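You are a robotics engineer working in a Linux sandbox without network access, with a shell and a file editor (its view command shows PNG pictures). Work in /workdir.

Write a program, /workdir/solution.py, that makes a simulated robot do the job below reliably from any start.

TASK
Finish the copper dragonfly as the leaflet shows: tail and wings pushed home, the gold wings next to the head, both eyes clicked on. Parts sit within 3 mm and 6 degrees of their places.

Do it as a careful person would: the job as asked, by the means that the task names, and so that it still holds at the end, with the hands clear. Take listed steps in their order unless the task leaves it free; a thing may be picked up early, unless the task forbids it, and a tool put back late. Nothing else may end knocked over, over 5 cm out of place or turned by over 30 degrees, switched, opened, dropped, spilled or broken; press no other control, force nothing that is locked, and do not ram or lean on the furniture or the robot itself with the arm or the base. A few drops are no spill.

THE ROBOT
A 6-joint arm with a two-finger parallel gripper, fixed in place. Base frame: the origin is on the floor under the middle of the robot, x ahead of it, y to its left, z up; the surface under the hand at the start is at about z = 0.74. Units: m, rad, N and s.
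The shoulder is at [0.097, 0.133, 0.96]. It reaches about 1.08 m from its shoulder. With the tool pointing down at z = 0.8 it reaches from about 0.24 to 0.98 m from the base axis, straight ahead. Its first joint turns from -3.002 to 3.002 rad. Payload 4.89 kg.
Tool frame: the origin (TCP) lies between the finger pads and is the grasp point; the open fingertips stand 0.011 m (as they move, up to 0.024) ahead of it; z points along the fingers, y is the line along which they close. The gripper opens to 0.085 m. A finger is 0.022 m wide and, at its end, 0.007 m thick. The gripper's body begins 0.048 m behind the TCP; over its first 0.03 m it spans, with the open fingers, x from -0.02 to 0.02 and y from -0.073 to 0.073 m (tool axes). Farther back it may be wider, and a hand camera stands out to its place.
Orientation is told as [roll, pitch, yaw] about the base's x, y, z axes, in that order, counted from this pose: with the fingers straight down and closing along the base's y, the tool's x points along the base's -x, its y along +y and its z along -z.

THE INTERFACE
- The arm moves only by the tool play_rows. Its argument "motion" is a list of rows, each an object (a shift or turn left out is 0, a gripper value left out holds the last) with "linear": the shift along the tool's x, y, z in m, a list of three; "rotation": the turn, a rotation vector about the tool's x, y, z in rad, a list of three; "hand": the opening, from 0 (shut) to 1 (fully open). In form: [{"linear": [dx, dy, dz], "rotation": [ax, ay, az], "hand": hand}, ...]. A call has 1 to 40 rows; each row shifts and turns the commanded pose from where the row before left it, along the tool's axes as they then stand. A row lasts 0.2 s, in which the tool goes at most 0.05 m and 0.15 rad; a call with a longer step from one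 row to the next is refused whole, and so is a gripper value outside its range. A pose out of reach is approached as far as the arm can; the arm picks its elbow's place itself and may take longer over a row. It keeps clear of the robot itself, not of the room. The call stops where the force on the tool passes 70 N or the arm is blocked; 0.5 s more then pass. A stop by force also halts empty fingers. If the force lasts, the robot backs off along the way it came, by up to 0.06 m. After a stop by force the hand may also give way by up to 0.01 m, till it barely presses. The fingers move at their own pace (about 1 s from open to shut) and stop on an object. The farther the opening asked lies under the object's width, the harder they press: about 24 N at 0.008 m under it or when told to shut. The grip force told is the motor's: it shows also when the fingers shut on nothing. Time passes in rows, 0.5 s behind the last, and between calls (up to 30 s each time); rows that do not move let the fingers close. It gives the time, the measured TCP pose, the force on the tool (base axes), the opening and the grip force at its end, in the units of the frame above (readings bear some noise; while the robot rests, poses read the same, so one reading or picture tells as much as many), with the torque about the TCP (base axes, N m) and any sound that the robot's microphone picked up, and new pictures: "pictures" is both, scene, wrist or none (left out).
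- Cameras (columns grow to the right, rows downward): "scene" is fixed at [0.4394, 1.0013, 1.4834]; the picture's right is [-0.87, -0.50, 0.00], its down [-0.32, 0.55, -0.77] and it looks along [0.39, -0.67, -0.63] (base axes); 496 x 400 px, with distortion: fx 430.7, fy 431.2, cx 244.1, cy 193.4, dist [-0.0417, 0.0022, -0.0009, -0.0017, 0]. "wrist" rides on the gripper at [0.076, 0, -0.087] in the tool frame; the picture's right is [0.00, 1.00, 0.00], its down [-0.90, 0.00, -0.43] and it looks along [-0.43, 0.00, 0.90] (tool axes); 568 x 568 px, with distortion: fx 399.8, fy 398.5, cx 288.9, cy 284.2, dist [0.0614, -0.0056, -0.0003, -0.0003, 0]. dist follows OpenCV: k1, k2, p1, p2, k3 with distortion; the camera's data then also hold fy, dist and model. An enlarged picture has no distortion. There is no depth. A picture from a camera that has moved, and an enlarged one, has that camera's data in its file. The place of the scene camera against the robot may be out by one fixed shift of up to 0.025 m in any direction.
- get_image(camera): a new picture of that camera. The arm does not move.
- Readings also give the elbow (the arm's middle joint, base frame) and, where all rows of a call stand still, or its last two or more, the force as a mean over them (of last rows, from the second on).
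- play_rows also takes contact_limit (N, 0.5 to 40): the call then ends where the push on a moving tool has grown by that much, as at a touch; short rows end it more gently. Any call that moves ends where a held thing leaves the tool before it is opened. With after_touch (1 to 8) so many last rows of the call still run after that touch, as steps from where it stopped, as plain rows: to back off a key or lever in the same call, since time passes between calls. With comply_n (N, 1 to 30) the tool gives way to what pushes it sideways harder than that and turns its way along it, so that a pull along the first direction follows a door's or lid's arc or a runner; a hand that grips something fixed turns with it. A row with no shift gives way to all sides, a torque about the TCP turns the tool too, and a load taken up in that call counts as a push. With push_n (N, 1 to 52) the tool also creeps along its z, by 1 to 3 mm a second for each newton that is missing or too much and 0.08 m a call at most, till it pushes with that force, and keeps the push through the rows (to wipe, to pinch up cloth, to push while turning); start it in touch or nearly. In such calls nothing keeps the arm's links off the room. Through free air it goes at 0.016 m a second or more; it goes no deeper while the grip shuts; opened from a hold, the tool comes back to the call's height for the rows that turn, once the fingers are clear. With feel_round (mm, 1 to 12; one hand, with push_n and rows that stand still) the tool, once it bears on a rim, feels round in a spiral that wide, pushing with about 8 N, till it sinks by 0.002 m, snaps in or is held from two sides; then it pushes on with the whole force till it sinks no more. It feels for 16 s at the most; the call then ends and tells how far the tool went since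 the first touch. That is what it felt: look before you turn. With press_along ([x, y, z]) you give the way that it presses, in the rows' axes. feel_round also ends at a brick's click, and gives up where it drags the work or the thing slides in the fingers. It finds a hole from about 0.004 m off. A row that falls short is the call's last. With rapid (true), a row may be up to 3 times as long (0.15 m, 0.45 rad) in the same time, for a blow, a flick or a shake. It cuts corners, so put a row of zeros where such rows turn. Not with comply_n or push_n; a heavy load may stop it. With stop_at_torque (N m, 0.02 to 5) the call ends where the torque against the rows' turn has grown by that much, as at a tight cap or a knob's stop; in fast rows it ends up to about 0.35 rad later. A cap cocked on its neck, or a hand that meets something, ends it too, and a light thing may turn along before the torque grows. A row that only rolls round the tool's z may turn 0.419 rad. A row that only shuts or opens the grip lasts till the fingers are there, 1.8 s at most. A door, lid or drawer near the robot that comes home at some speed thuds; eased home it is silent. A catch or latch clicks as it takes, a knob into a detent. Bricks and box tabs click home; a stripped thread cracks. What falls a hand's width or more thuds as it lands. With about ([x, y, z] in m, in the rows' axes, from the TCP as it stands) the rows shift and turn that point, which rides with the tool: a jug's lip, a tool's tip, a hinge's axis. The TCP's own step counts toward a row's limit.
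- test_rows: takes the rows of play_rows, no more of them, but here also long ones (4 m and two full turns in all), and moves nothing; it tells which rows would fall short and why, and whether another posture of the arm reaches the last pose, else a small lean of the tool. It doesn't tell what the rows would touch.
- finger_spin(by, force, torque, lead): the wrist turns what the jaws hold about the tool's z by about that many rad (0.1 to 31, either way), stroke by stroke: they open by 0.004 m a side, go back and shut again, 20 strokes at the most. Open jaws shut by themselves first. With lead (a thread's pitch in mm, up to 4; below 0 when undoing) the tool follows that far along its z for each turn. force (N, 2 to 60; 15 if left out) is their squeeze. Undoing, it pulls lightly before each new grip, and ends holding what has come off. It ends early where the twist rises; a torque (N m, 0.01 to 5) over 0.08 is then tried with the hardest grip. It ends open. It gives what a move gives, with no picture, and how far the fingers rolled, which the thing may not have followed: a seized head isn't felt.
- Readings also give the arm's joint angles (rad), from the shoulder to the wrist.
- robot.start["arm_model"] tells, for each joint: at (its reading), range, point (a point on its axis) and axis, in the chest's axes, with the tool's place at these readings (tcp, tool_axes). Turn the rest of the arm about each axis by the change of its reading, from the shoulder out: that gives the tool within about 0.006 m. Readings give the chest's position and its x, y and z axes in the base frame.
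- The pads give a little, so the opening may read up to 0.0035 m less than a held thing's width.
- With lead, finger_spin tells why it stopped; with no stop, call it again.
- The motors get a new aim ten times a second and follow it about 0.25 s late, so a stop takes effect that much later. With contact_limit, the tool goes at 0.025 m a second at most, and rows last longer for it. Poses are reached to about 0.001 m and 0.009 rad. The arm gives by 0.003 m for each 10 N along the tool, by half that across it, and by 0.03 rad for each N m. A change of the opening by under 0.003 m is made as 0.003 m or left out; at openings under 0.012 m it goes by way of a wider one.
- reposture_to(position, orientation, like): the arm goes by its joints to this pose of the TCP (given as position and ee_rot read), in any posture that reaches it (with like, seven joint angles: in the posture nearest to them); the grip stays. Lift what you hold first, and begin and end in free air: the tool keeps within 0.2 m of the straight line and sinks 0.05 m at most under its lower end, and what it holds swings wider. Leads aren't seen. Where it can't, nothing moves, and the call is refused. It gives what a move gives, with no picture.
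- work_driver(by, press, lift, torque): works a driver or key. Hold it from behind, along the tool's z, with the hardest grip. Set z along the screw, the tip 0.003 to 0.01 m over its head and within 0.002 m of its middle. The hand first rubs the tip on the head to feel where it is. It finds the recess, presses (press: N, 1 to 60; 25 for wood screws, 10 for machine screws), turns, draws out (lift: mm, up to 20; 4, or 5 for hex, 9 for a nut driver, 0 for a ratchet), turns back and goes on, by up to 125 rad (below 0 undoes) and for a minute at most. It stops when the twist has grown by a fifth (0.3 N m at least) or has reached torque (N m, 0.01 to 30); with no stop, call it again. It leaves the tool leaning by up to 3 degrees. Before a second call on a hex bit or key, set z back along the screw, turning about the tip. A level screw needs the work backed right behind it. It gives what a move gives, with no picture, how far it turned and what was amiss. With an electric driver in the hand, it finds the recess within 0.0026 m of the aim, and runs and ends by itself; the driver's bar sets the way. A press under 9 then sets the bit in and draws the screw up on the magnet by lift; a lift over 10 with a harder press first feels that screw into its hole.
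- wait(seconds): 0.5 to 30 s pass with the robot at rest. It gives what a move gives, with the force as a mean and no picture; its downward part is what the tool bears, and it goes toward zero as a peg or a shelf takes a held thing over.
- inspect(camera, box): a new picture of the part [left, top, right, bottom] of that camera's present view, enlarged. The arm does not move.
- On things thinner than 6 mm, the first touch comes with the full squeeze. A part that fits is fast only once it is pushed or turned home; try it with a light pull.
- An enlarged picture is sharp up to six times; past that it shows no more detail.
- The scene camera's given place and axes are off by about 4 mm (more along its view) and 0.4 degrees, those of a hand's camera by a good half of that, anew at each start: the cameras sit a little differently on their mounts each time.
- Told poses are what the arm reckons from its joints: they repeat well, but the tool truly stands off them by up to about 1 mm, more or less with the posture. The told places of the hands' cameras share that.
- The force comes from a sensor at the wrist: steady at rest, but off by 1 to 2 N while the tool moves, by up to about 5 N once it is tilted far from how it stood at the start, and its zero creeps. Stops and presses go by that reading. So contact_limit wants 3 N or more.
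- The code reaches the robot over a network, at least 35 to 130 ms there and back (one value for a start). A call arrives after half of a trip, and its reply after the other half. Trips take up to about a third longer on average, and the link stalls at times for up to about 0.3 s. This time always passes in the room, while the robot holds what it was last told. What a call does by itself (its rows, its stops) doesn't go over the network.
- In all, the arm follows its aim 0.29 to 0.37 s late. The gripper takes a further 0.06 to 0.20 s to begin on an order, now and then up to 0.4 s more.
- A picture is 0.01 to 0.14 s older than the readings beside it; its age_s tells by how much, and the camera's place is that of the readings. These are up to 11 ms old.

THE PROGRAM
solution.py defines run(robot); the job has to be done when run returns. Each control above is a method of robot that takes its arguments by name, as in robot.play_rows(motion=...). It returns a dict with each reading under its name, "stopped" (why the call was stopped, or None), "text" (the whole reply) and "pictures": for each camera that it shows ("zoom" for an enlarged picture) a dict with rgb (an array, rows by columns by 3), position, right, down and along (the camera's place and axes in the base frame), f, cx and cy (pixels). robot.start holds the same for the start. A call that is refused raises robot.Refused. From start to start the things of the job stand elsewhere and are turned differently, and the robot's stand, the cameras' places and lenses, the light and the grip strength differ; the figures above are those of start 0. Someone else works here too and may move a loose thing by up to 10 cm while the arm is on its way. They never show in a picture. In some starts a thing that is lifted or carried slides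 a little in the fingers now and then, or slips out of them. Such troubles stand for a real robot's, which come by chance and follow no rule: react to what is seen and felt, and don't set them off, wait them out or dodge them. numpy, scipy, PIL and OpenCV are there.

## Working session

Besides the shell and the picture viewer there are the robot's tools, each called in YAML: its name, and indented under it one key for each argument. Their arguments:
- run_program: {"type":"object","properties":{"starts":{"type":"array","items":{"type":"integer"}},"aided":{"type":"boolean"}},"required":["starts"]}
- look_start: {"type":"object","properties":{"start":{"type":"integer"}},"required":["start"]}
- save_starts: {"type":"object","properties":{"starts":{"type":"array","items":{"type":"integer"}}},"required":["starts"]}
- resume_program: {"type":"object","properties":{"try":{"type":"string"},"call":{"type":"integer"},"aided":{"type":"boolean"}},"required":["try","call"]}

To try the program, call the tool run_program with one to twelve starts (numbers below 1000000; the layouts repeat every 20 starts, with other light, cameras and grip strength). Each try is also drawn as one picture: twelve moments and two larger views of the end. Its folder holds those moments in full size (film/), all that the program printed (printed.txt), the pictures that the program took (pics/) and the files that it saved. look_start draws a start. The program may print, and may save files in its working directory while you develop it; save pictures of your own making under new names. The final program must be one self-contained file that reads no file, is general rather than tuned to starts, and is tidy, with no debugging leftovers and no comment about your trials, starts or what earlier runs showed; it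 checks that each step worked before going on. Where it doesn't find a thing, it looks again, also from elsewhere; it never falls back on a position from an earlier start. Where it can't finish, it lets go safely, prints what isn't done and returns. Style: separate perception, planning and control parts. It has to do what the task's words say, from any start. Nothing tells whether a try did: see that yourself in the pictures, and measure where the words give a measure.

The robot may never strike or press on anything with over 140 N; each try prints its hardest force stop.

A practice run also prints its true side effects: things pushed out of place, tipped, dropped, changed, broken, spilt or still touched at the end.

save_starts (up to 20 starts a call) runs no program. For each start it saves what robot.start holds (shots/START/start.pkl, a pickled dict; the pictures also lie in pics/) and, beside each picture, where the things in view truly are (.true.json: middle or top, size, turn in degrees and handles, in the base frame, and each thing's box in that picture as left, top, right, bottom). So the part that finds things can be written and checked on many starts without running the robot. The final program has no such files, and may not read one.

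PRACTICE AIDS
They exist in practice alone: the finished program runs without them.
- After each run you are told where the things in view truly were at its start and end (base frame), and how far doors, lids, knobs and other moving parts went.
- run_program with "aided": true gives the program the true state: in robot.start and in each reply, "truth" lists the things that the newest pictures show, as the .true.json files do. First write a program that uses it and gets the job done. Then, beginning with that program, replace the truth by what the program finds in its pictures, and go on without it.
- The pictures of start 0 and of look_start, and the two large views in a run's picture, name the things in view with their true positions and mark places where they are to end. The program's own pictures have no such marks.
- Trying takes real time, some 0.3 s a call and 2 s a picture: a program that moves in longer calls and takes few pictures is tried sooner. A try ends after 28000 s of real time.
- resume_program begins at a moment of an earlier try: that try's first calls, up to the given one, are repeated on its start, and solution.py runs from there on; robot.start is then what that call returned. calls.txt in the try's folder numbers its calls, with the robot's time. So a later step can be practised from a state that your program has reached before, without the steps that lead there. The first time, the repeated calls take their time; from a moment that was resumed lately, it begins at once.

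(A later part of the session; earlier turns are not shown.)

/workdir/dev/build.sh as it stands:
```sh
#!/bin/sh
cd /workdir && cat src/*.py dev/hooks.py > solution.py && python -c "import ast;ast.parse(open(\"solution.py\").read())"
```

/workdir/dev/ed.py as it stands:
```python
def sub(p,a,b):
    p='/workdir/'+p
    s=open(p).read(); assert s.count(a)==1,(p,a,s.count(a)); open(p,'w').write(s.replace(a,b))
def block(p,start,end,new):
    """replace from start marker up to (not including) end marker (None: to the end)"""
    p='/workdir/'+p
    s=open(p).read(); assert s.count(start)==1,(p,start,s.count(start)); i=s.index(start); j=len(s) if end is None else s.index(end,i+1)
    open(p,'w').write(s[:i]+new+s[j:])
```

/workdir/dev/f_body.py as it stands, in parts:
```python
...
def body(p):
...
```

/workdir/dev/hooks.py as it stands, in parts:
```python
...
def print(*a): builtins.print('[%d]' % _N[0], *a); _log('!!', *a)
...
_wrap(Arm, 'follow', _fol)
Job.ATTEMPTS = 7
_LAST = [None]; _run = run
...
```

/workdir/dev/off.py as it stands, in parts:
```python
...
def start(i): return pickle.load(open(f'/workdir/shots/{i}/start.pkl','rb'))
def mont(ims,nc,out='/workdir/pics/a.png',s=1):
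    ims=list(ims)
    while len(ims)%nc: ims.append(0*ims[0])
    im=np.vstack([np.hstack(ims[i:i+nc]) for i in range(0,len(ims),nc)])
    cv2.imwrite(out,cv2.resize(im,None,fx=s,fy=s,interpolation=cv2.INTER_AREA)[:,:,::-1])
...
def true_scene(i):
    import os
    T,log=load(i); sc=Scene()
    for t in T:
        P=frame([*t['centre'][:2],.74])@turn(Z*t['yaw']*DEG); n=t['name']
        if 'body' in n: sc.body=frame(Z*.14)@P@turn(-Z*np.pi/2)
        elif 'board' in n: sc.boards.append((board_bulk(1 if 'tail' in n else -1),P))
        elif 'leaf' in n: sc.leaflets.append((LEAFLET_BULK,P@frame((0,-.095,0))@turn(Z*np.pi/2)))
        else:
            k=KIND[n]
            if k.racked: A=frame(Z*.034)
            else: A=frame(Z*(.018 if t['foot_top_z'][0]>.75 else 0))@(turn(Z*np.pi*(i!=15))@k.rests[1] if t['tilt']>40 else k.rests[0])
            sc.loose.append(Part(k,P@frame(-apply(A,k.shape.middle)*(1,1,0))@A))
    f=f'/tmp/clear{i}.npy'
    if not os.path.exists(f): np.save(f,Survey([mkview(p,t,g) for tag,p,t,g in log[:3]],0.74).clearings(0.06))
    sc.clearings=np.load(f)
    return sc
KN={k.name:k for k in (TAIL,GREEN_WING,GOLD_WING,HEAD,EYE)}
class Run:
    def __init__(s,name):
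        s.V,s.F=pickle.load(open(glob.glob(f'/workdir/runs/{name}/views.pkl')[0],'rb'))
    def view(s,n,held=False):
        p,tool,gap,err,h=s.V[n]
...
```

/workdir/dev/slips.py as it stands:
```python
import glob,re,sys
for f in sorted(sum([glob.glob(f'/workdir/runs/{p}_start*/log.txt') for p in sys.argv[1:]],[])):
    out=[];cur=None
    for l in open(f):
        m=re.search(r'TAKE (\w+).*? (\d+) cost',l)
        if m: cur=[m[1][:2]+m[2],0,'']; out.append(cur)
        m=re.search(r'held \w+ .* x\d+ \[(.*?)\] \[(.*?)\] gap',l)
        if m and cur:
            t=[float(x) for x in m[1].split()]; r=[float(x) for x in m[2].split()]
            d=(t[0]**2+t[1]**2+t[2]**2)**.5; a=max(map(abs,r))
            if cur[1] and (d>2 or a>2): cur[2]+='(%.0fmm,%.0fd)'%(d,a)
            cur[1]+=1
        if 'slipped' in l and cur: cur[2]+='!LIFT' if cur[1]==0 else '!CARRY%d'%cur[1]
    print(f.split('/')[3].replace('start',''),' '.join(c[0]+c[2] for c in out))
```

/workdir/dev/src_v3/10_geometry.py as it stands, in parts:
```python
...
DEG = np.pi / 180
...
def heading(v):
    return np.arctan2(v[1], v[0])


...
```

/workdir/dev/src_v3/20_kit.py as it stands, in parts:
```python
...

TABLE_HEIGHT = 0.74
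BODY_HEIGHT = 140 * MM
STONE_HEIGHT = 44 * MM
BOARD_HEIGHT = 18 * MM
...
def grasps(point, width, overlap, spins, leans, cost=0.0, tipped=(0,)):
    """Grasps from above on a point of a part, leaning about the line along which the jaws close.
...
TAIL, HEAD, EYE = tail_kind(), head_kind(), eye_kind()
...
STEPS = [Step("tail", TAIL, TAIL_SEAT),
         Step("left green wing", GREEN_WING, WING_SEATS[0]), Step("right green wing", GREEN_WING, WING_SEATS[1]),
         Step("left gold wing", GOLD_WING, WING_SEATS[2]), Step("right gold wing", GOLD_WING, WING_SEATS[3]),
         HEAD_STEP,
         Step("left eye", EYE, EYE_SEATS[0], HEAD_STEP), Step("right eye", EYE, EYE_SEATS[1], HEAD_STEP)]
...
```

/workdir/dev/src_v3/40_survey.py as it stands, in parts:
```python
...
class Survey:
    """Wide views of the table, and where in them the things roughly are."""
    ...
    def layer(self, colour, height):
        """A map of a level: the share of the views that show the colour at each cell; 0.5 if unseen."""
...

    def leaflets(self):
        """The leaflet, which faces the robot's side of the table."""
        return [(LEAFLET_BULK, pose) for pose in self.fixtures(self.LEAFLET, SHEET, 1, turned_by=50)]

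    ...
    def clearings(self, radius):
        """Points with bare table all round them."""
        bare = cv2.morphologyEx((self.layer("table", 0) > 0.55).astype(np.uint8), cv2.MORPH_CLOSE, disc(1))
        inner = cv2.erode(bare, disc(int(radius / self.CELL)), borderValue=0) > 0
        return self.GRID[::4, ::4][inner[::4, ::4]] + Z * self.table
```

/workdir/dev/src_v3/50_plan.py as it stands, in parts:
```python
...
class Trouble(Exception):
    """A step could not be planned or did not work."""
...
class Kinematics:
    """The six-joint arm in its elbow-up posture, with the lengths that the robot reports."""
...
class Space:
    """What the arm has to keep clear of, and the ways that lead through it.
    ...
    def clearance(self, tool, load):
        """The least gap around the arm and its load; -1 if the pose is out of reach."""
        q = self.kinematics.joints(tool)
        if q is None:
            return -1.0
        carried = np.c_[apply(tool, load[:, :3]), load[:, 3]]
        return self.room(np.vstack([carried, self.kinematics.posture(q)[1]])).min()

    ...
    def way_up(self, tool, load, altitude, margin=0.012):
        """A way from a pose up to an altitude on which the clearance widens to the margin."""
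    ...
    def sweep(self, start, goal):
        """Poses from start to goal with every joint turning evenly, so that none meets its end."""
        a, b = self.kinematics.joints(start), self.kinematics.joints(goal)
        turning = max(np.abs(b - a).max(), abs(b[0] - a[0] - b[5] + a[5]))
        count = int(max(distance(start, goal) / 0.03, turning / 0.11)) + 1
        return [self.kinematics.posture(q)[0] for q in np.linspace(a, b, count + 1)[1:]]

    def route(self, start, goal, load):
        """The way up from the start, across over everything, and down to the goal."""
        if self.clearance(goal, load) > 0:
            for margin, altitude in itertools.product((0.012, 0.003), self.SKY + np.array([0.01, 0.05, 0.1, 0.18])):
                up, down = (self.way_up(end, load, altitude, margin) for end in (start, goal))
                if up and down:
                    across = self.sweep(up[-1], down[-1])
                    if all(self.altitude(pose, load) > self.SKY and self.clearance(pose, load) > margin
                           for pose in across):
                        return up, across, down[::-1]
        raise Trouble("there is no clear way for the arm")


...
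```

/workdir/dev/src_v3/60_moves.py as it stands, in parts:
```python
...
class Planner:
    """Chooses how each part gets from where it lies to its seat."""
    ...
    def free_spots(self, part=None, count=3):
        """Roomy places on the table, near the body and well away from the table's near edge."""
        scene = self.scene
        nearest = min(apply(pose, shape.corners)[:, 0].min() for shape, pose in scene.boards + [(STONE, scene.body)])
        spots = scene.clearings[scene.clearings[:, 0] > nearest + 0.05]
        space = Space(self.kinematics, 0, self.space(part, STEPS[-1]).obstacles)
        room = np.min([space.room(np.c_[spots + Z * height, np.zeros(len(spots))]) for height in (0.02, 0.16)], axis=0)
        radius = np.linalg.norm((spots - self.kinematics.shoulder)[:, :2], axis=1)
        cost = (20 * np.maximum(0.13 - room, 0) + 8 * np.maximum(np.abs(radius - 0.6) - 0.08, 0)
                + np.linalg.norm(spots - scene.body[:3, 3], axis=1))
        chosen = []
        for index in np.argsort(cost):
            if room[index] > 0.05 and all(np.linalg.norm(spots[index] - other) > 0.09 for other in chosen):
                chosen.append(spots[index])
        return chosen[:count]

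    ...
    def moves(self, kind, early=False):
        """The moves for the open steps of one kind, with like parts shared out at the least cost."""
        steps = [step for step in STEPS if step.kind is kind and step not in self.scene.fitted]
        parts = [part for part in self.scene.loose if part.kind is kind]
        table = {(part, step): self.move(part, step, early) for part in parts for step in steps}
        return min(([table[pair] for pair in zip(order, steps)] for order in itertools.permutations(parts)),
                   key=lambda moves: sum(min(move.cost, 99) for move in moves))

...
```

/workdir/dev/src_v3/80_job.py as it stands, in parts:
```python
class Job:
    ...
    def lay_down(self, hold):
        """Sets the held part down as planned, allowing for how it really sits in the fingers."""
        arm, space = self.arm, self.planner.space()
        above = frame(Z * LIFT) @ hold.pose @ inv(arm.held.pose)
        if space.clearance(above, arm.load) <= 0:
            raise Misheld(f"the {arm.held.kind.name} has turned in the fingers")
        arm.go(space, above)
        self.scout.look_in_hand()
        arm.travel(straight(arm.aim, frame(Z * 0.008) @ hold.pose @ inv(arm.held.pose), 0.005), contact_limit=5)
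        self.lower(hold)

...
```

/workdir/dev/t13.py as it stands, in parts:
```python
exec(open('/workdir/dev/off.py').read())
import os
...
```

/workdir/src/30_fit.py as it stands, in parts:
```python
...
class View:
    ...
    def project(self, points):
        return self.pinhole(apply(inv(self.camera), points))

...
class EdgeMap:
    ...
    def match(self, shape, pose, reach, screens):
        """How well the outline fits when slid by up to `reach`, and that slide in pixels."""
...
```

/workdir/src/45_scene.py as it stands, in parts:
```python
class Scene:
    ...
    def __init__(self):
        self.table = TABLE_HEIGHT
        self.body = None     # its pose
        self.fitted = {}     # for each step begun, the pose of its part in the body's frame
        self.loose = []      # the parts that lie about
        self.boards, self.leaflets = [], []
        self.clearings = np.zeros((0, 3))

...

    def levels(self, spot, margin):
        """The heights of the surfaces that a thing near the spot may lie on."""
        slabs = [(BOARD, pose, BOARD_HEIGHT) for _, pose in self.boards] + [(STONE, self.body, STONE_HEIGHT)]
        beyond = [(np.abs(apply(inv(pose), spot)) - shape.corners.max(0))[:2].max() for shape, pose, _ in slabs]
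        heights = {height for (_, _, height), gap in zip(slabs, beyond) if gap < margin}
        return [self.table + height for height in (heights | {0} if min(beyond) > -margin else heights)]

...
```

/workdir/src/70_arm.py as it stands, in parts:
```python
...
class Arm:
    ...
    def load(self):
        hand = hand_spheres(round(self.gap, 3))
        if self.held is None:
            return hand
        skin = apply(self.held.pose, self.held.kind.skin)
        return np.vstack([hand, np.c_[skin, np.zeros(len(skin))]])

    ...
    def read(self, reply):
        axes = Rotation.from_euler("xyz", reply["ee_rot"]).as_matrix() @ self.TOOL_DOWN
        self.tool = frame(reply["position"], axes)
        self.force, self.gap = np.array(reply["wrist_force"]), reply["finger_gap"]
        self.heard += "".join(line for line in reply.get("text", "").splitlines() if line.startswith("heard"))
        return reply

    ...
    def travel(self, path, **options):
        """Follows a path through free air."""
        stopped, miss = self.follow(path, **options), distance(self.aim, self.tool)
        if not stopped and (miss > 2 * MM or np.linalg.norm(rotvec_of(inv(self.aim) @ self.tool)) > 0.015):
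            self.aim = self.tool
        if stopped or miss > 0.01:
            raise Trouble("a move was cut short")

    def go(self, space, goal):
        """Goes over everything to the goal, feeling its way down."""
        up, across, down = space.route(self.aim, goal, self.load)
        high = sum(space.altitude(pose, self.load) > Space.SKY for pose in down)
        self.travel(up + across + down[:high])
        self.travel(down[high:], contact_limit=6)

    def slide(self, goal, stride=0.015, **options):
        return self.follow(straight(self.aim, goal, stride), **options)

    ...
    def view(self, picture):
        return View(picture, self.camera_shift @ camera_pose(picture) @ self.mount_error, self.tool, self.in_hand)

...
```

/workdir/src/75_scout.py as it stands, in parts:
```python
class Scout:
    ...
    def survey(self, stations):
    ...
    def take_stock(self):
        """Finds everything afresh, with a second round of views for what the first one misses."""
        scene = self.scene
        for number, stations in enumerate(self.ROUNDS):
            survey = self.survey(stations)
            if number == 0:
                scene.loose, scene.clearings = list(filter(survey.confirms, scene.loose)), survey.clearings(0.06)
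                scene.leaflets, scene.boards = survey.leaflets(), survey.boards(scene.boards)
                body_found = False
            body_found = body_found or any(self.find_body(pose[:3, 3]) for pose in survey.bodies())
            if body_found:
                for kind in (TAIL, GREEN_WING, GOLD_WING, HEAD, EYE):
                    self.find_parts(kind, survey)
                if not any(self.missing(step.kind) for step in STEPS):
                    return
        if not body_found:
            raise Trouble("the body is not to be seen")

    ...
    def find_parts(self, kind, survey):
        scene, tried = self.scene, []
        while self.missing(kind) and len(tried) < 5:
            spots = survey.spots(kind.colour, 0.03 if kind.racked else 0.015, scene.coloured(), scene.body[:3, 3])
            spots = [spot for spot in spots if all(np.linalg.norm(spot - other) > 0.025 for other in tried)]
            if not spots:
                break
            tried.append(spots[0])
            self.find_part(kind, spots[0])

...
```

View /workdir/pics/a.png

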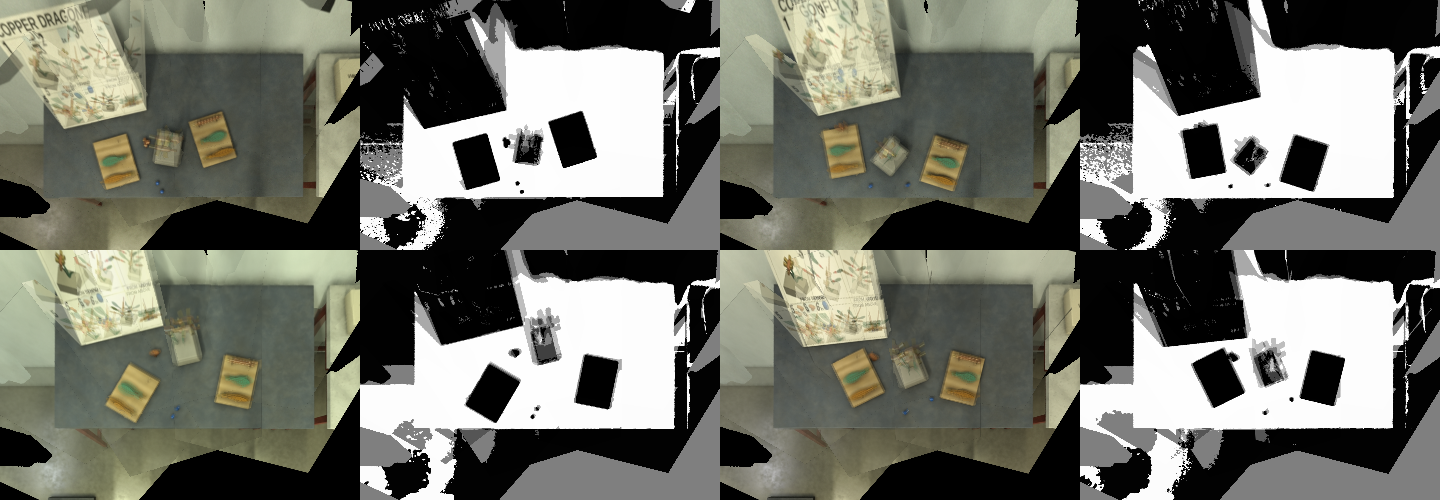

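```bash
cd /workdir && python - <<'EOF'
exec(open('dev/ed.py').read())
sub('src/20_kit.py','''TABLE_HEIGHT = 0.74
''','''TABLE_HEIGHT = 0.74
TABLE_SIZE = np.array([0.715, 1.29])
''')
sub('src/40_survey.py','''    def leaflets(self):''','''    def table_middle(self):
        """The middle of the table-sized patch that shows the most of the table's colour."""
        window = tuple(int(cells) for cells in TABLE_SIZE[::-1] / self.CELL)
        votes = cv2.blur(self.layer("table", 0), window, borderType=cv2.BORDER_CONSTANT)
        return self.GRID.reshape(-1, 3)[votes.argmax(), :2]

    def leaflets(self):''')
sub('src/45_scene.py','''        self.table = TABLE_HEIGHT
''','''        self.table, self.table_middle = TABLE_HEIGHT, None
''')
sub('src/45_scene.py','''    def levels(self, spot, margin):''','''    def from_edge(self, points):
        """How far points lie within the table's edges."""
        return (TABLE_SIZE / 2 - np.abs(points[..., :2] - self.table_middle)).min(-1)

    def levels(self, spot, margin):''')
sub('src/75_scout.py','''                body_found = False
''','''                scene.table_middle, body_found = survey.table_middle(), False
''')
sub('src/75_scout.py','''            spots = [spot for spot in spots if all(np.linalg.norm(spot - other) > 0.025 for other in tried)]''',
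'''            spots = [spot for spot in spots
                     if scene.from_edge(spot) > 0 and all(np.linalg.norm(spot - other) > 0.025 for other in tried)]''')
block('src/60_moves.py','''        """Roomy places on the table''','''        chosen = []''','''        """Roomy places on the table, near the part (else the body) and well away from the table's edges."""
        scene = self.scene
        spots = scene.clearings[scene.from_edge(scene.clearings) > 0.08]
        space = Space(self.kinematics, 0, self.space(part, STEPS[-1]).obstacles)
        room = np.min([space.room(np.c_[spots + Z * height, np.zeros(len(spots))]) for height in (0.02, 0.16)], axis=0)
        radius = np.linalg.norm((spots - self.kinematics.shoulder)[:, :2], axis=1)
        cost = (20 * np.maximum(0.12 - room, 0) + 8 * np.maximum(np.abs(radius - 0.65) - 0.13, 0)
                + 6 * np.maximum(0.28 - scene.from_edge(spots), 0)
                + np.linalg.norm(spots - (part.middle if part else scene.body[:3, 3]), axis=1))
''')
block('src/50_plan.py','''    def route(self''','''        raise Trouble("there is no clear''','''    def route(self, start, goal, load, low=False):
        """The way up from the start, and the way on to the goal: over everything, or if so wished low down."""
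        heights = [(0.02, 0.06), (0.02, 0.11)] if low else []
        heights += itertools.product((0.012, 0.003), self.SKY + np.array([0.01, 0.05, 0.1, 0.18]))
        if self.clearance(goal, load) > 0:
            for margin, altitude in heights:
                up, down = (self.way_up(end, load, altitude, margin) for end in (start, goal))
                if up and down:
                    across = self.sweep(up[-1], down[-1])
                    if all(self.altitude(pose, load) > min(self.SKY, altitude - 0.01)
                           and self.clearance(pose, load) > margin for pose in across):
                        return up, across + down[::-1]
''')
block('src/70_arm.py','''    def go(self''','''    def slide(''','''    def go(self, space, goal, low=False):
        """Goes to the goal, feeling its way wherever it is not over everything."""
        up, onward = space.route(self.aim, goal, self.load, low)
        high = list(itertools.takewhile(lambda pose: space.altitude(pose, self.load) > Space.SKY, onward))
        self.travel(up + high)
        self.travel(onward[len(high):], contact_limit=6)

''')
sub('src/80_job.py','arm.go(space, above)','arm.go(space, above, low=True)')
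sub('dev/off.py','''    sc.clearings=np.load(f)
''','''    sc.clearings=np.load(f)
    f=f'/tmp/tab{i}.npz'
    if not os.path.exists(f):
        R=Run(sorted(glob.glob(f'/workdir/runs/0[12][019]_start{i}/views.pkl'))[-1].split('/')[3]); s=Survey([R.view(n) for n in sorted(R.V)[:6]],0.74)
        np.savez(f,m=s.table_middle(),c=s.clearings(0.06))
    sc.table_middle,sc.clearings=np.load(f)['m'],np.load(f)['c']
''')
EOF
cat > dev/t15.py <<'EOF'
exec(open('/workdir/dev/off.py').read())
ims=[]
for i in range(20):
    sc=true_scene(i)
    R=Run(sorted(glob.glob(f'/workdir/runs/0[12][019]_start{i}/views.pkl'))[-1].split('/')[3]); views=[R.view(n) for n in sorted(R.V)[:6]]
    s=Survey(views,0.74)
    acc=0;cnt=0
    for v,o in zip(views,s.open):
        px=v.project(s.GRID+Z*.74).astype(np.float32); w=cv2.remap(o.astype(np.float32),px,None,1)
        acc=acc+cv2.remap(v.rgb,px,None,1)*w[...,None]; cnt=cnt+w
    im=(acc/(cnt[...,None]+1e-3)).astype(np.uint8)
    P=lambda p:(int((p[1]+0.7)/s.CELL),int((p[0]-0.2)/s.CELL))
    cv2.rectangle(im,P(sc.table_middle-TABLE_SIZE/2),P(sc.table_middle+TABLE_SIZE/2),(255,0,0),1)
    pl=Planner(Kinematics(start(i)),sc); out=[]
    for k in (HEAD,EYE):
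        for m in pl.moves(k,early=True):
            out.append('%s %s %.1f%s'%(k.name,k.grasps.index(m.pick.grasp) if m.pick else None,m.cost,' STOP' if m.stopover else ''))
            if m.stopover: cv2.arrowedLine(im,P(m.part.middle),P(m.stopover.pose[:3,3]),(0,255,255),1)
    print(i,out,flush=True)
    im=np.ascontiguousarray(im[::-1,::-1][15:215,30:340]); cv2.putText(im,str(i),(270,20),0,0.6,(255,0,255),2); ims.append(im)
mont(ims,5,s=1)
EOF
time OMP_NUM_THREADS=1 python dev/t15.py
```

```text
0 ['head 21 3.4 STOP', 'eye 3 3.3 STOP', 'eye 4 1.9']
1 ['head 35 9.1 STOP', 'eye 0 0.0', 'eye 0 0.0']
2 ['head 28 7.1 STOP', 'eye 1 0.5', 'eye 3 0.7']
3 ['head 21 0.2', 'eye 0 0.0', 'eye 4 1.9']
4 ['head 21 0.2', 'eye 0 0.0', 'eye 0 0.0']
5 ['head 21 0.2', 'eye 3 0.5', 'eye 0 0.0']
6 ['head 21 3.4 STOP', 'eye 4 1.9', 'eye 0 0.0']
7 ['head 22 1.0', 'eye 0 0.0', 'eye 4 1.9']
8 ['head 21 3.4 STOP', 'eye 3 0.5', 'eye 0 0.0']
9 ['head 1 5.2 STOP', 'eye 3 1.6', 'eye 0 0.0']
10 ['head 21 0.2', 'eye 4 1.9', 'eye 0 0.0']
11 ['head 92 9.2 STOP', 'eye 3 0.5', 'eye 3 0.5']
12 ['head 0 3.2 STOP', 'eye 3 0.5', 'eye 1 0.5']
13 ['head 0 3.2 STOP', 'eye 3 0.5', 'eye 4 1.9']
14 ['head 12 7.9 STOP', 'eye 1 3.3 STOP', 'eye 0 0.0']
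15 ['head 55 19.7 STOP', 'eye 3 1.2', 'eye 1 0.5']
16 ['head 21 0.2', 'eye 0 0.0', 'eye 3 0.5']
17 ['head 27 5.0', 'eye 0 0.0', 'eye 0 0.0']
18 ['head 38 4.1', 'eye 0 0.0', 'eye 1 0.5']
19 ['head 1 12.4 STOP', 'eye 1 0.5', 'eye 3 0.5']
real	4m41.652s
user	4m39.830s
sys	0m1.913s
```

View /workdir/pics/a.png

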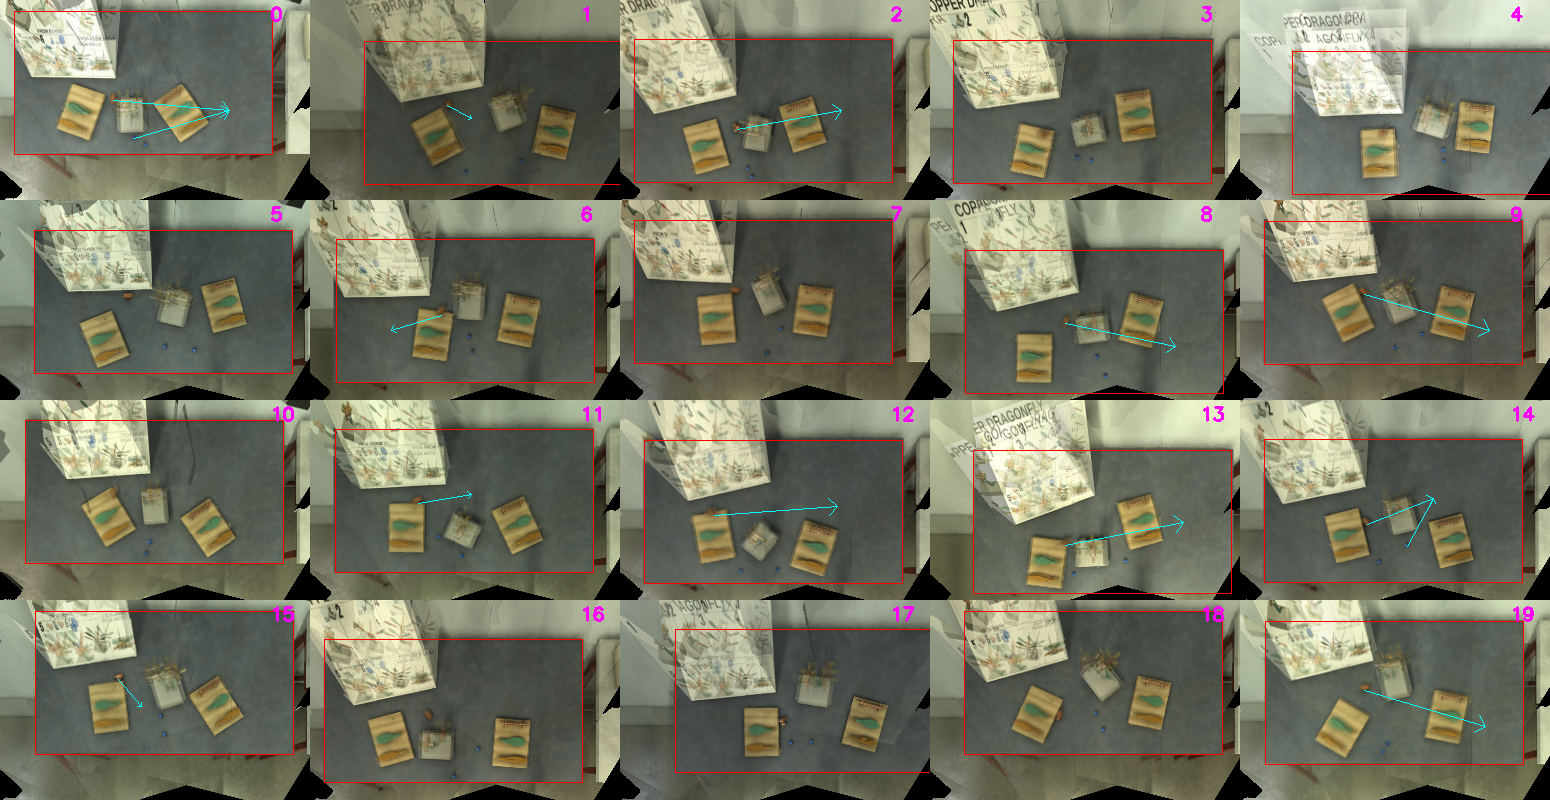

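```bash
cd /workdir && sed -i 's/^Job.ATTEMPTS = 7/Job.ATTEMPTS = 9/' dev/hooks.py && sh dev/build.sh
```

```text
(no output)
```

run_program:
  starts: [20,21,22,23,24,25,26,27,28,29,31,32]

```text
start 20: the program ran to its end; ended at 733 s after 326 calls; force stops 0; side effects: none; picture: runs/025_start20/film.png
truly, at the start (base frame, m): dragonfly body middle [0.787, 0.286, 0.817], turned -178.0 degrees; narrow gold wing middle [0.734, 0.567, 0.774], turned 71.0 degrees; narrow gold wing middle [0.74, -0.013, 0.774], turned -55.0 degrees; broad green wing middle [0.812, 0.532, 0.774], turned 71.0 degrees; broad green wing middle [0.806, 0.042, 0.774], turned -55.0 degrees; jointed tail middle [0.877, 0.088, 0.774], turned -55.0 degrees; dragonfly head middle [0.874, 0.38, 0.754], turned -180.0 degrees; bead eye middle [0.684, 0.275, 0.748], turned 151.0 degrees; bead eye middle [0.651, 0.22, 0.748], turned 22.0 degrees
truly, at the end (base frame, m): dragonfly body middle [0.787, 0.286, 0.817], turned -178.0 degrees; narrow gold wing middle [0.871, 0.316, 0.905], turned 13.0 degrees; narrow gold wing middle [0.702, 0.31, 0.905], turned 171.0 degrees; broad green wing middle [0.712, 0.254, 0.903], turned -163.0 degrees; broad green wing middle [0.864, 0.258, 0.903], turned -13.0 degrees; jointed tail middle [0.791, 0.188, 0.899], turned -88.0 degrees; dragonfly head middle [0.786, 0.332, 0.887], turned -179.0 degrees; bead eye middle [0.799, 0.332, 0.904], turned 136.0 degrees; bead eye middle [0.772, 0.332, 0.904], turned -26.0 degrees; head board middle [0.81, 0.535, 0.756], turned -109.0 degrees; tail board middle [0.805, 0.038, 0.757], turned -55.0 degrees; dragonfly leaflet middle [1.082, 0.578, 0.873], turned -91.0 degrees
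[79] lay_down  
[102] lay_down  
[326] The dragonfly is finished.
pictures 95 real 910 cpu 61

start 21: the program ran to its end; ended at 797 s after 355 calls; force stops 0; side effects: none; picture: runs/025_start21/film.png
truly, at the start (base frame, m): dragonfly body middle [0.807, -0.029, 0.817], turned -160.0 degrees; narrow gold wing middle [0.611, 0.284, 0.774], turned 117.0 degrees; narrow gold wing middle [0.632, -0.252, 0.774], turned -102.0 degrees; broad green wing middle [0.69, 0.316, 0.774], turned 117.0 degrees; broad green wing middle [0.717, -0.263, 0.774], turned -102.0 degrees; jointed tail middle [0.799, -0.284, 0.774], turned -102.0 degrees; dragonfly head middle [0.846, 0.262, 0.752], turned -136.0 degrees; bead eye middle [0.517, 0.172, 0.748], turned 165.0 degrees; bead eye middle [0.574, -0.101, 0.748], turned 65.0 degrees; tail board middle [0.714, -0.265, 0.757], turned -102.0 degrees
truly, at the end (base frame, m): dragonfly body middle [0.807, -0.029, 0.817], turned -160.0 degrees; narrow gold wing middle [0.877, 0.025, 0.905], turned 31.0 degrees; narrow gold wing middle [0.719, -0.033, 0.905], turned -171.0 degrees; broad green wing middle [0.889, -0.031, 0.903], turned 5.0 degrees; broad green wing middle [0.746, -0.083, 0.903], turned -145.0 degrees; jointed tail middle [0.841, -0.121, 0.899], turned -69.0 degrees; dragonfly head middle [0.791, 0.014, 0.887], turned -160.0 degrees; bead eye middle [0.779, 0.009, 0.904], turned -16.0 degrees; bead eye middle [0.804, 0.018, 0.904], turned -89.0 degrees; tail board middle [0.714, -0.265, 0.757], turned -102.0 degrees; dragonfly leaflet middle [0.998, 0.313, 0.873], turned -79.0 degrees; head board middle [0.687, 0.317, 0.756], turned -63.0 degrees
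[76] lay_down  
[245] Looking again, as the eye is not where it was.
[323] lay_down  heard: snap
[355] The dragonfly is finished.
pictures 108 real 1021 cpu 81

start 22: the program ran to its end; ended at 670 s after 317 calls; force stops 0; side effects: none; picture: runs/025_start22/film.png
truly, at the start (base frame, m): dragonfly body middle [0.693, 0.253, 0.817], turned -10.0 degrees; narrow gold wing middle [0.554, 0.491, 0.774], turned 106.0 degrees; narrow gold wing middle [0.666, 0.003, 0.774], turned -72.0 degrees; broad green wing middle [0.638, 0.507, 0.774], turned 106.0 degrees; broad green wing middle [0.745, 0.036, 0.774], turned -72.0 degrees; jointed tail middle [0.826, 0.06, 0.774], turned -72.0 degrees; dragonfly head middle [0.729, 0.363, 0.752], turned 11.0 degrees; bead eye middle [0.487, 0.285, 0.748], turned -7.0 degrees; bead eye middle [0.529, 0.307, 0.748], turned 158.0 degrees; tail board middle [0.743, 0.033, 0.757], turned -72.0 degrees
truly, at the end (base frame, m): dragonfly body middle [0.693, 0.253, 0.817], turned -10.0 degrees; narrow gold wing middle [0.772, 0.212, 0.905], turned -21.0 degrees; narrow gold wing middle [0.606, 0.24, 0.905], turned -179.0 degrees; broad green wing middle [0.773, 0.269, 0.903], turned 5.0 degrees; broad green wing middle [0.623, 0.295, 0.903], turned 155.0 degrees; jointed tail middle [0.71, 0.349, 0.899], turned 80.0 degrees; dragonfly head middle [0.685, 0.207, 0.887], turned -10.0 degrees; bead eye middle [0.672, 0.21, 0.904], turned 97.0 degrees; bead eye middle [0.699, 0.205, 0.904], turned -97.0 degrees; tail board middle [0.743, 0.033, 0.757], turned -72.0 degrees; head board middle [0.635, 0.509, 0.756], turned -74.0 degrees
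[79] lay_down  
[317] The dragonfly is finished.
pictures 91 real 882 cpu 73

start 23: the program ran to its end; ended at 591 s after 279 calls; force stops 0; side effects: none; picture: runs/025_start23/film.png
truly, at the start (base frame, m): dragonfly body middle [0.708, 0.15, 0.817], turned 101.0 degrees; narrow gold wing middle [0.536, 0.449, 0.774], turned 78.0 degrees; narrow gold wing middle [0.708, -0.101, 0.774], turned -81.0 degrees; broad green wing middle [0.617, 0.425, 0.774], turned 78.0 degrees; broad green wing middle [0.791, -0.08, 0.774], turned -81.0 degrees; jointed tail middle [0.875, -0.07, 0.774], turned -81.0 degrees; dragonfly head middle [0.693, 0.37, 0.772], turned -102.0 degrees; bead eye middle [0.584, 0.208, 0.748], turned -76.0 degrees; bead eye middle [0.568, 0.137, 0.748], turned 37.0 degrees; head board middle [0.615, 0.427, 0.756], turned -102.0 degrees
truly, at the end (base frame, m): dragonfly body middle [0.708, 0.15, 0.817], turned 101.0 degrees; narrow gold wing middle [0.751, 0.072, 0.905], turned -68.0 degrees; narrow gold wing middle [0.717, 0.237, 0.905], turned 90.0 degrees; broad green wing middle [0.693, 0.069, 0.903], turned -94.0 degrees; broad green wing middle [0.664, 0.218, 0.903], turned 116.0 degrees; jointed tail middle [0.612, 0.129, 0.899], turned -168.0 degrees; dragonfly head middle [0.753, 0.159, 0.887], turned -79.0 degrees; bead eye middle [0.756, 0.145, 0.904], turned -133.0 degrees; bead eye middle [0.751, 0.172, 0.904], turned -65.0 degrees; tail board middle [0.789, -0.083, 0.757], turned -81.0 degrees; head board middle [0.615, 0.427, 0.756], turned -102.0 degrees; dragonfly leaflet middle [0.947, 0.516, 0.873], turned -82.0 degrees
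[279] The dragonfly is finished.
pictures 86 real 741 cpu 59

start 24: the program ran to its end; ended at 606 s after 307 calls; force stops 0; side effects: none; picture: runs/025_start24/film.png
truly, at the start (base frame, m): dragonfly body middle [0.756, -0.017, 0.817], turned -107.0 degrees; narrow gold wing middle [0.522, 0.256, 0.774], turned 93.0 degrees; narrow gold wing middle [0.651, -0.217, 0.774], turned -96.0 degrees; broad green wing middle [0.607, 0.252, 0.774], turned 93.0 degrees; broad green wing middle [0.736, -0.219, 0.774], turned -96.0 degrees; jointed tail middle [0.821, -0.23, 0.774], turned -96.0 degrees; dragonfly head middle [0.701, 0.235, 0.772], turned -78.0 degrees; bead eye middle [0.624, -0.066, 0.748], turned 16.0 degrees; bead eye middle [0.569, -0.068, 0.748], turned 30.0 degrees; tail board middle [0.734, -0.221, 0.757], turned -96.0 degrees
truly, at the end (base frame, m): dragonfly body middle [0.756, -0.017, 0.817], turned -107.0 degrees; narrow gold wing middle [0.755, 0.071, 0.905], turned 84.0 degrees; narrow gold wing middle [0.706, -0.09, 0.905], turned -118.0 degrees; broad green wing middle [0.806, 0.047, 0.903], turned 58.0 degrees; broad green wing middle [0.762, -0.098, 0.903], turned -92.0 degrees; jointed tail middle [0.85, -0.045, 0.899], turned -16.0 degrees; dragonfly head middle [0.712, -0.004, 0.887], turned -107.0 degrees; bead eye middle [0.708, -0.017, 0.904], turned 157.0 degrees; bead eye middle [0.716, 0.009, 0.904], turned -165.0 degrees; tail board middle [0.734, -0.221, 0.757], turned -96.0 degrees; head board middle [0.605, 0.255, 0.756], turned -87.0 degrees; dragonfly leaflet middle [0.895, 0.345, 0.873], turned -88.0 degrees
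[201] Looking again, as the head is not where it was.
[307] The dragonfly is finished.
pictures 95 real 755 cpu 56

start 25: the program ran to its end; ended at 566 s after 275 calls; force stops 0; side effects: none; picture: runs/025_start25/film.png
truly, at the start (base frame, m): dragonfly body middle [0.823, 0.071, 0.817], turned -14.0 degrees; narrow gold wing middle [0.595, 0.397, 0.774], turned 112.0 degrees; narrow gold wing middle [0.763, -0.196, 0.774], turned -75.0 degrees; broad green wing middle [0.677, 0.421, 0.774], turned 112.0 degrees; broad green wing middle [0.843, -0.166, 0.774], turned -75.0 degrees; jointed tail middle [0.926, -0.147, 0.774], turned -75.0 degrees; dragonfly head middle [0.885, 0.306, 0.754], turned 94.0 degrees; bead eye middle [0.639, 0.122, 0.748], turned 62.0 degrees; bead eye middle [0.623, -0.024, 0.748], turned 63.0 degrees
truly, at the end (base frame, m): dragonfly body middle [0.823, 0.071, 0.817], turned -14.0 degrees; narrow gold wing middle [0.735, 0.065, 0.905], turned 177.0 degrees; narrow gold wing middle [0.899, 0.025, 0.905], turned -25.0 degrees; broad green wing middle [0.756, 0.118, 0.903], turned 151.0 degrees; broad green wing middle [0.904, 0.082, 0.903], turned 1.0 degrees; jointed tail middle [0.847, 0.166, 0.899], turned 76.0 degrees; dragonfly head middle [0.812, 0.026, 0.887], turned 166.0 degrees; bead eye middle [0.825, 0.023, 0.904], turned -157.0 degrees; bead eye middle [0.799, 0.029, 0.904], turned 161.0 degrees; tail board middle [0.842, -0.17, 0.757], turned -75.0 degrees
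[275] The dragonfly is finished.
pictures 83 real 710 cpu 46

start 26: the program ran to its end; ended at 641 s after 304 calls; force stops 0; side effects: none; picture: runs/025_start26/film.png
truly, at the start (base frame, m): dragonfly body middle [0.843, 0.141, 0.817], turned -3.0 degrees; narrow gold wing middle [0.608, 0.349, 0.774], turned 82.0 degrees; narrow gold wing middle [0.68, -0.079, 0.774], turned -102.0 degrees; broad green wing middle [0.691, 0.33, 0.774], turned 82.0 degrees; broad green wing middle [0.765, -0.089, 0.774], turned -102.0 degrees; jointed tail middle [0.848, -0.109, 0.774], turned -102.0 degrees; dragonfly head middle [0.796, 0.294, 0.772], turned 131.0 degrees; bead eye middle [0.685, 0.154, 0.748], turned 113.0 degrees; bead eye middle [0.608, 0.139, 0.748], turned 16.0 degrees; head board middle [0.689, 0.333, 0.756], turned -98.0 degrees
truly, at the end (base frame, m): dragonfly body middle [0.843, 0.141, 0.817], turned -3.0 degrees; narrow gold wing middle [0.758, 0.12, 0.905], turned -172.0 degrees; narrow gold wing middle [0.926, 0.109, 0.905], turned -15.0 degrees; broad green wing middle [0.921, 0.167, 0.903], turned 12.0 degrees; broad green wing middle [0.769, 0.176, 0.903], turned 161.0 degrees; jointed tail middle [0.849, 0.239, 0.899], turned 87.0 degrees; dragonfly head middle [0.841, 0.095, 0.887], turned -3.0 degrees; bead eye middle [0.854, 0.095, 0.904], turned -114.0 degrees; bead eye middle [0.827, 0.096, 0.904], turned 28.0 degrees; tail board middle [0.762, -0.091, 0.757], turned -102.0 degrees; head board middle [0.689, 0.333, 0.756], turned -98.0 degrees
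[76] lay_down  
[304] The dragonfly is finished.
pictures 89 real 817 cpu 58

start 27: the program ran to its end; ended at 1172 s after 536 calls; force stops 0; side effects: none; picture: runs/025_start27/film.png
truly, at the start (base frame, m): dragonfly body middle [0.878, 0.198, 0.817], turned -157.0 degrees; narrow gold wing middle [0.686, 0.455, 0.774], turned 95.0 degrees; narrow gold wing middle [0.729, -0.013, 0.774], turned -98.0 degrees; broad green wing middle [0.771, 0.456, 0.774], turned 95.0 degrees; broad green wing middle [0.814, -0.017, 0.774], turned -98.0 degrees; jointed tail middle [0.898, -0.032, 0.774], turned -98.0 degrees; dragonfly head middle [0.906, 0.366, 0.754], turned 81.0 degrees; bead eye middle [0.605, 0.209, 0.748], turned -135.0 degrees; bead eye middle [0.726, 0.141, 0.748], turned -99.0 degrees; tail board middle [0.811, -0.019, 0.757], turned -98.0 degrees
truly, at the end (base frame, m): dragonfly body middle [0.878, 0.198, 0.817], turned -157.0 degrees; narrow gold wing middle [0.945, 0.256, 0.905], turned 34.0 degrees; narrow gold wing middle [0.79, 0.19, 0.905], turned -168.0 degrees; broad green wing middle [0.96, 0.201, 0.903], turned 8.0 degrees; broad green wing middle [0.82, 0.141, 0.903], turned -142.0 degrees; jointed tail middle [0.917, 0.108, 0.899], turned -67.0 degrees; dragonfly head middle [0.86, 0.241, 0.887], turned 23.0 degrees; bead eye middle [0.872, 0.246, 0.904], turned -17.0 degrees; bead eye middle [0.848, 0.235, 0.904], turned -173.0 degrees; head board middle [0.768, 0.458, 0.756], turned -85.0 degrees; tail board middle [0.811, -0.019, 0.757], turned -98.0 degrees; dragonfly leaflet middle [1.059, 0.589, 0.873], turned -93.0 degrees
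[66] Looking again, as the tail slipped out of the fingers.
[126] Looking again, as the green wing slipped out of the fingers.
[160] Looking again, as the green wing slipped out of the fingers.
[218] Looking again, as the green wing slipped out of the fingers.
[393] Looking again, as the eye slipped out of the fingers.
[442] lay_down  heard: snapheard: thud
[468] lay_down  heard: snapheard: thud
[482] Looking again, as the eye slipped out of the fingers.
[536] The dragonfly is finished.
pictures 173 real 1371 cpu 148

start 28: the program ran to its end; ended at 674 s after 308 calls; force stops 0; side effects: none; picture: runs/025_start28/film.png
truly, at the start (base frame, m): dragonfly body middle [0.718, 0.137, 0.817], turned 98.0 degrees; narrow gold wing middle [0.497, 0.43, 0.774], turned 89.0 degrees; narrow gold wing middle [0.685, -0.088, 0.774], turned -104.0 degrees; broad green wing middle [0.581, 0.421, 0.774], turned 89.0 degrees; broad green wing middle [0.769, -0.102, 0.774], turned -104.0 degrees; jointed tail middle [0.851, -0.125, 0.774], turned -104.0 degrees; dragonfly head middle [0.756, 0.27, 0.754], turned -12.0 degrees; bead eye middle [0.588, 0.114, 0.748], turned -9.0 degrees; bead eye middle [0.493, 0.073, 0.748], turned -151.0 degrees; tail board middle [0.766, -0.104, 0.757], turned -104.0 degrees
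truly, at the end (base frame, m): dragonfly body middle [0.718, 0.137, 0.817], turned 98.0 degrees; narrow gold wing middle [0.733, 0.224, 0.905], turned 87.0 degrees; narrow gold wing middle [0.757, 0.058, 0.905], turned -71.0 degrees; broad green wing middle [0.7, 0.058, 0.903], turned -97.0 degrees; broad green wing middle [0.678, 0.208, 0.903], turned 113.0 degrees; jointed tail middle [0.621, 0.123, 0.899], turned -172.0 degrees; dragonfly head middle [0.764, 0.144, 0.887], turned 98.0 degrees; bead eye middle [0.762, 0.157, 0.904], turned 172.0 degrees; bead eye middle [0.765, 0.13, 0.904], turned -116.0 degrees; tail board middle [0.766, -0.104, 0.757], turned -104.0 degrees; dragonfly leaflet middle [0.954, 0.428, 0.873], turned -77.0 degrees; head board middle [0.579, 0.423, 0.756], turned -91.0 degrees
[83] lay_down  
[308] The dragonfly is finished.
pictures 92 real 840 cpu 71

start 29: the program ran to its end; ended at 637 s after 308 calls; force stops 0; side effects: none; picture: runs/025_start29/film.png
truly, at the start (base frame, m): dragonfly body middle [0.843, 0.142, 0.817], turned -158.0 degrees; narrow gold wing middle [0.726, 0.37, 0.774], turned 116.0 degrees; narrow gold wing middle [0.721, -0.101, 0.774], turned -104.0 degrees; broad green wing middle [0.806, 0.4, 0.774], turned 116.0 degrees; broad green wing middle [0.806, -0.114, 0.774], turned -104.0 degrees; jointed tail middle [0.888, -0.136, 0.774], turned -104.0 degrees; dragonfly head middle [0.903, 0.327, 0.754], turned 63.0 degrees; bead eye middle [0.7, 0.037, 0.748], turned 103.0 degrees; bead eye middle [0.634, 0.169, 0.748], turned -31.0 degrees
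truly, at the end (base frame, m): dragonfly body middle [0.843, 0.142, 0.817], turned -158.0 degrees; narrow gold wing middle [0.911, 0.198, 0.905], turned 33.0 degrees; narrow gold wing middle [0.755, 0.135, 0.905], turned -169.0 degrees; broad green wing middle [0.925, 0.143, 0.903], turned 7.0 degrees; broad green wing middle [0.784, 0.085, 0.903], turned -143.0 degrees; jointed tail middle [0.881, 0.051, 0.899], turned -67.0 degrees; dragonfly head middle [0.826, 0.184, 0.887], turned -158.0 degrees; bead eye middle [0.838, 0.189, 0.904], turned 97.0 degrees; bead eye middle [0.813, 0.179, 0.904], turned -24.0 degrees; head board middle [0.802, 0.401, 0.756], turned -64.0 degrees; tail board middle [0.803, -0.116, 0.757], turned -104.0 degrees; dragonfly leaflet middle [1.079, 0.478, 0.873], turned -84.0 degrees
[79] lay_down  
[308] The dragonfly is finished.
pictures 89 real 774 cpu 59

start 31: the program ran to its end; ended at 426 s after 224 calls; force stops 0; side effects: none; picture: runs/025_start31/film.png
truly, at the start (base frame, m): dragonfly body middle [0.707, 0.182, 0.817], turned -114.0 degrees; narrow gold wing middle [0.643, 0.466, 0.774], turned 89.0 degrees; narrow gold wing middle [0.666, -0.128, 0.774], turned -65.0 degrees; broad green wing middle [0.728, 0.457, 0.774], turned 89.0 degrees; broad green wing middle [0.74, -0.085, 0.774], turned -65.0 degrees; jointed tail middle [0.818, -0.051, 0.774], turned -65.0 degrees; dragonfly head middle [0.857, 0.407, 0.754], turned 108.0 degrees; bead eye middle [0.686, 0.304, 0.748], turned 38.0 degrees; bead eye middle [0.588, 0.189, 0.748], turned 29.0 degrees
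truly, at the end (base frame, m): dragonfly body middle [0.707, 0.182, 0.817], turned -114.0 degrees; narrow gold wing middle [0.643, 0.466, 0.774], turned 89.0 degrees; narrow gold wing middle [0.666, -0.128, 0.774], turned -65.0 degrees; broad green wing middle [0.728, 0.457, 0.774], turned 89.0 degrees; broad green wing middle [0.74, -0.085, 0.774], turned -65.0 degrees; jointed tail middle [0.818, -0.051, 0.774], turned -65.0 degrees; dragonfly head middle [0.857, 0.407, 0.754], turned 108.0 degrees; bead eye middle [0.686, 0.304, 0.748], turned 38.0 degrees; bead eye middle [0.588, 0.189, 0.748], turned 29.0 degrees; tail board middle [0.739, -0.088, 0.757], turned -65.0 degrees; head board middle [0.725, 0.46, 0.756], turned -91.0 degrees
[21] Looking again, as there is no free place to look from.
[43] Looking again, as there is no free place to look from.
[65] Looking again, as there is no free place to look from.
[87] Looking again, as there is no free place to look from.
[109] Looking again, as there is no free place to look from.
[157] Looking again, as the body is not to be seen.
[179] Looking again, as there is no free place to look from.
[201] Looking again, as there is no free place to look from.
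[223] Looking again, as there is no free place to look from.
[224] Not done: tail, left green wing, right green wing, left gold wing, right gold wing, head, left eye, right eye.
pictures 103 real 488 cpu 38

start 32: the program ran to its end; ended at 836 s after 371 calls; force stops 0; side effects: none; picture: runs/025_start32/film.png
truly, at the start (base frame, m): dragonfly body middle [0.658, 0.241, 0.817], turned 142.0 degrees; narrow gold wing middle [0.602, 0.463, 0.774], turned 100.0 degrees; narrow gold wing middle [0.549, -0.002, 0.774], turned -108.0 degrees; broad green wing middle [0.687, 0.471, 0.774], turned 100.0 degrees; broad green wing middle [0.632, -0.021, 0.774], turned -108.0 degrees; jointed tail middle [0.712, -0.049, 0.774], turned -108.0 degrees; dragonfly head middle [0.796, 0.477, 0.772], turned 61.0 degrees; bead eye middle [0.515, 0.343, 0.748], turned -130.0 degrees; bead eye middle [0.521, 0.158, 0.748], turned 79.0 degrees; tail board middle [0.629, -0.022, 0.757], turned -108.0 degrees
truly, at the end (base frame, m): dragonfly body middle [0.658, 0.241, 0.817], turned 142.0 degrees; narrow gold wing middle [0.608, 0.315, 0.905], turned 131.0 degrees; narrow gold wing middle [0.74, 0.21, 0.905], turned -27.0 degrees; broad green wing middle [0.58, 0.266, 0.903], turned 157.0 degrees; broad green wing middle [0.699, 0.171, 0.903], turned -53.0 degrees; jointed tail middle [0.597, 0.165, 0.9], turned -128.0 degrees; dragonfly head middle [0.686, 0.278, 0.887], turned -38.0 degrees; bead eye middle [0.676, 0.286, 0.904], turned 48.0 degrees; bead eye middle [0.697, 0.269, 0.904], turned -15.0 degrees; head board middle [0.685, 0.473, 0.756], turned -80.0 degrees; dragonfly leaflet middle [1.005, 0.418, 0.873], turned -77.0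 degrees; tail board middle [0.629, -0.022, 0.757], turned -108.0 degrees
[76] lay_down  
[146] Looking again, as the green wing slipped out of the fingers.
[233] Looking again, as the gold wing slipped out of the fingers.
[371] The dragonfly is finished.
pictures 113 real 1002 cpu 83
```

```bash
cd /workdir; head -12 runs/025_start31/log.txt; python dev/slips.py 025; cat > dev/t16.py <<'EOF'
exec(open('/workdir/dev/off.py').read())
R=Run('025_start31'); views=[R.view(n) for n in sorted(R.V)[:6]]
s=Survey(views,0.74); print(s.table_colour)
print([(f.pose[:2,3],heading(f.pose[:3,0])/DEG,f.score) for f in s.match(s.LEAFLET,3,50)])
print([(f.pose[:2,3],f.score) for f in s.match(s.BODY,3)])
print([(f.pose[:2,3],f.score) for f in s.match(s.BOARD,3)])
ims=[v.rgb for v in views]+[np.dstack([m['paper'],m['wood'],m['table']]).astype(np.uint8)*255 for m in s.masks]
mont(ims,6,s=0.45)
EOF
python dev/t16.py
```

```text
[13] survey
[21] find_body False s=0.90 n=[388] x4 [710. 185. 880.] 0.74
[21] find_body TROUBLE nofit [1280. -615.  880.] 0.74
[21] !! Looking again, as there is no free place to look from.
[28]     miss [-1.3 -0.2 -0.3] [ 0.3 -0.3  0.5]
[28]     miss [-1.3 -0.2 -0.3] [ 0.3 -0.3  0.5]
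[35] survey
[43] find_body False s=0.90 n=[390] x4 [710. 185. 880.] 0.74
[43] find_body TROUBLE nofit [1265. -630.  880.] 0.74
[43] !! Looking again, as there is no free place to look from.
[50]     miss [-2.1 -0.5 -0.1] [ 0.1 -0.1  0.4]
[57] survey
025_20 he21 ey3(0mm,2d) ta0 gr5 gr1 go0 go0 he21(0mm,6d) ey4 ey0
025_21 he35 ta0 gr0 gr0 go0 go0 he21 ey0 ey3 ey7 ey1
025_22 he28 ta0 gr0 gr10 go0(2mm,0d)(2mm,0d) go5 he21 ey3 ey1
025_23 ta0 gr1 gr0 go8 go0 he21 ey4 ey0
025_24 ta0 gr0 gr0(1mm,4d) go0 go0 he21 he22(1mm,6d) ey0 ey0
025_25 ta0 gr0 gr1 go0 go8(0mm,4d)(0mm,3d) he21(1mm,5d) ey3 ey0(1mm,2d)
025_26 he21 ta0 gr0 gr1 go0 go5 he21 ey4 ey0
025_27 ta0!CARRY1 ta24 gr1!CARRY1 gr2!LIFT gr8(1mm,5d) gr0!CARRY1 gr10 go8 go0 he22 ey4 ey0!CARRY1 ey17 ey19 ey3!CARRY1 ey1
025_28 he21 ta0 gr0 gr0 go0 go8 he21 ey4 ey0
025_29 he2 ta0 gr0 gr0 go5 go0 he21 ey0 ey4
025_31 
025_32 he0 ta1(1mm,2d)(1mm,4d) gr0 gr0!LIFT gr1(1mm,5d) go0 go5!LIFT go8(1mm,4d) he21 ey3 ey1
[95.67 97.23 81.86]
[(array([0.95, 0.47]), np.float64(4.0), 0.9357237815856934), (array([1.09, 0.77]), np.float64(-48.0), 0.5331997871398926), (array([0.94, 0.65]), np.float64(-2.0), 0.49141618609428406)]
[(array([0.71, 0.19]), 0.9263940453529358), (array([ 1.28, -0.61]), 0.5773416757583618), (array([0.39, 0.76]), 0.5626128315925598)]
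[(array([0.73, 0.46]), 0.9947063326835632), (array([ 0.75, -0.08]), 0.9164375066757202), (array([0.45, 0.98]), 0.387422114610672)]
```

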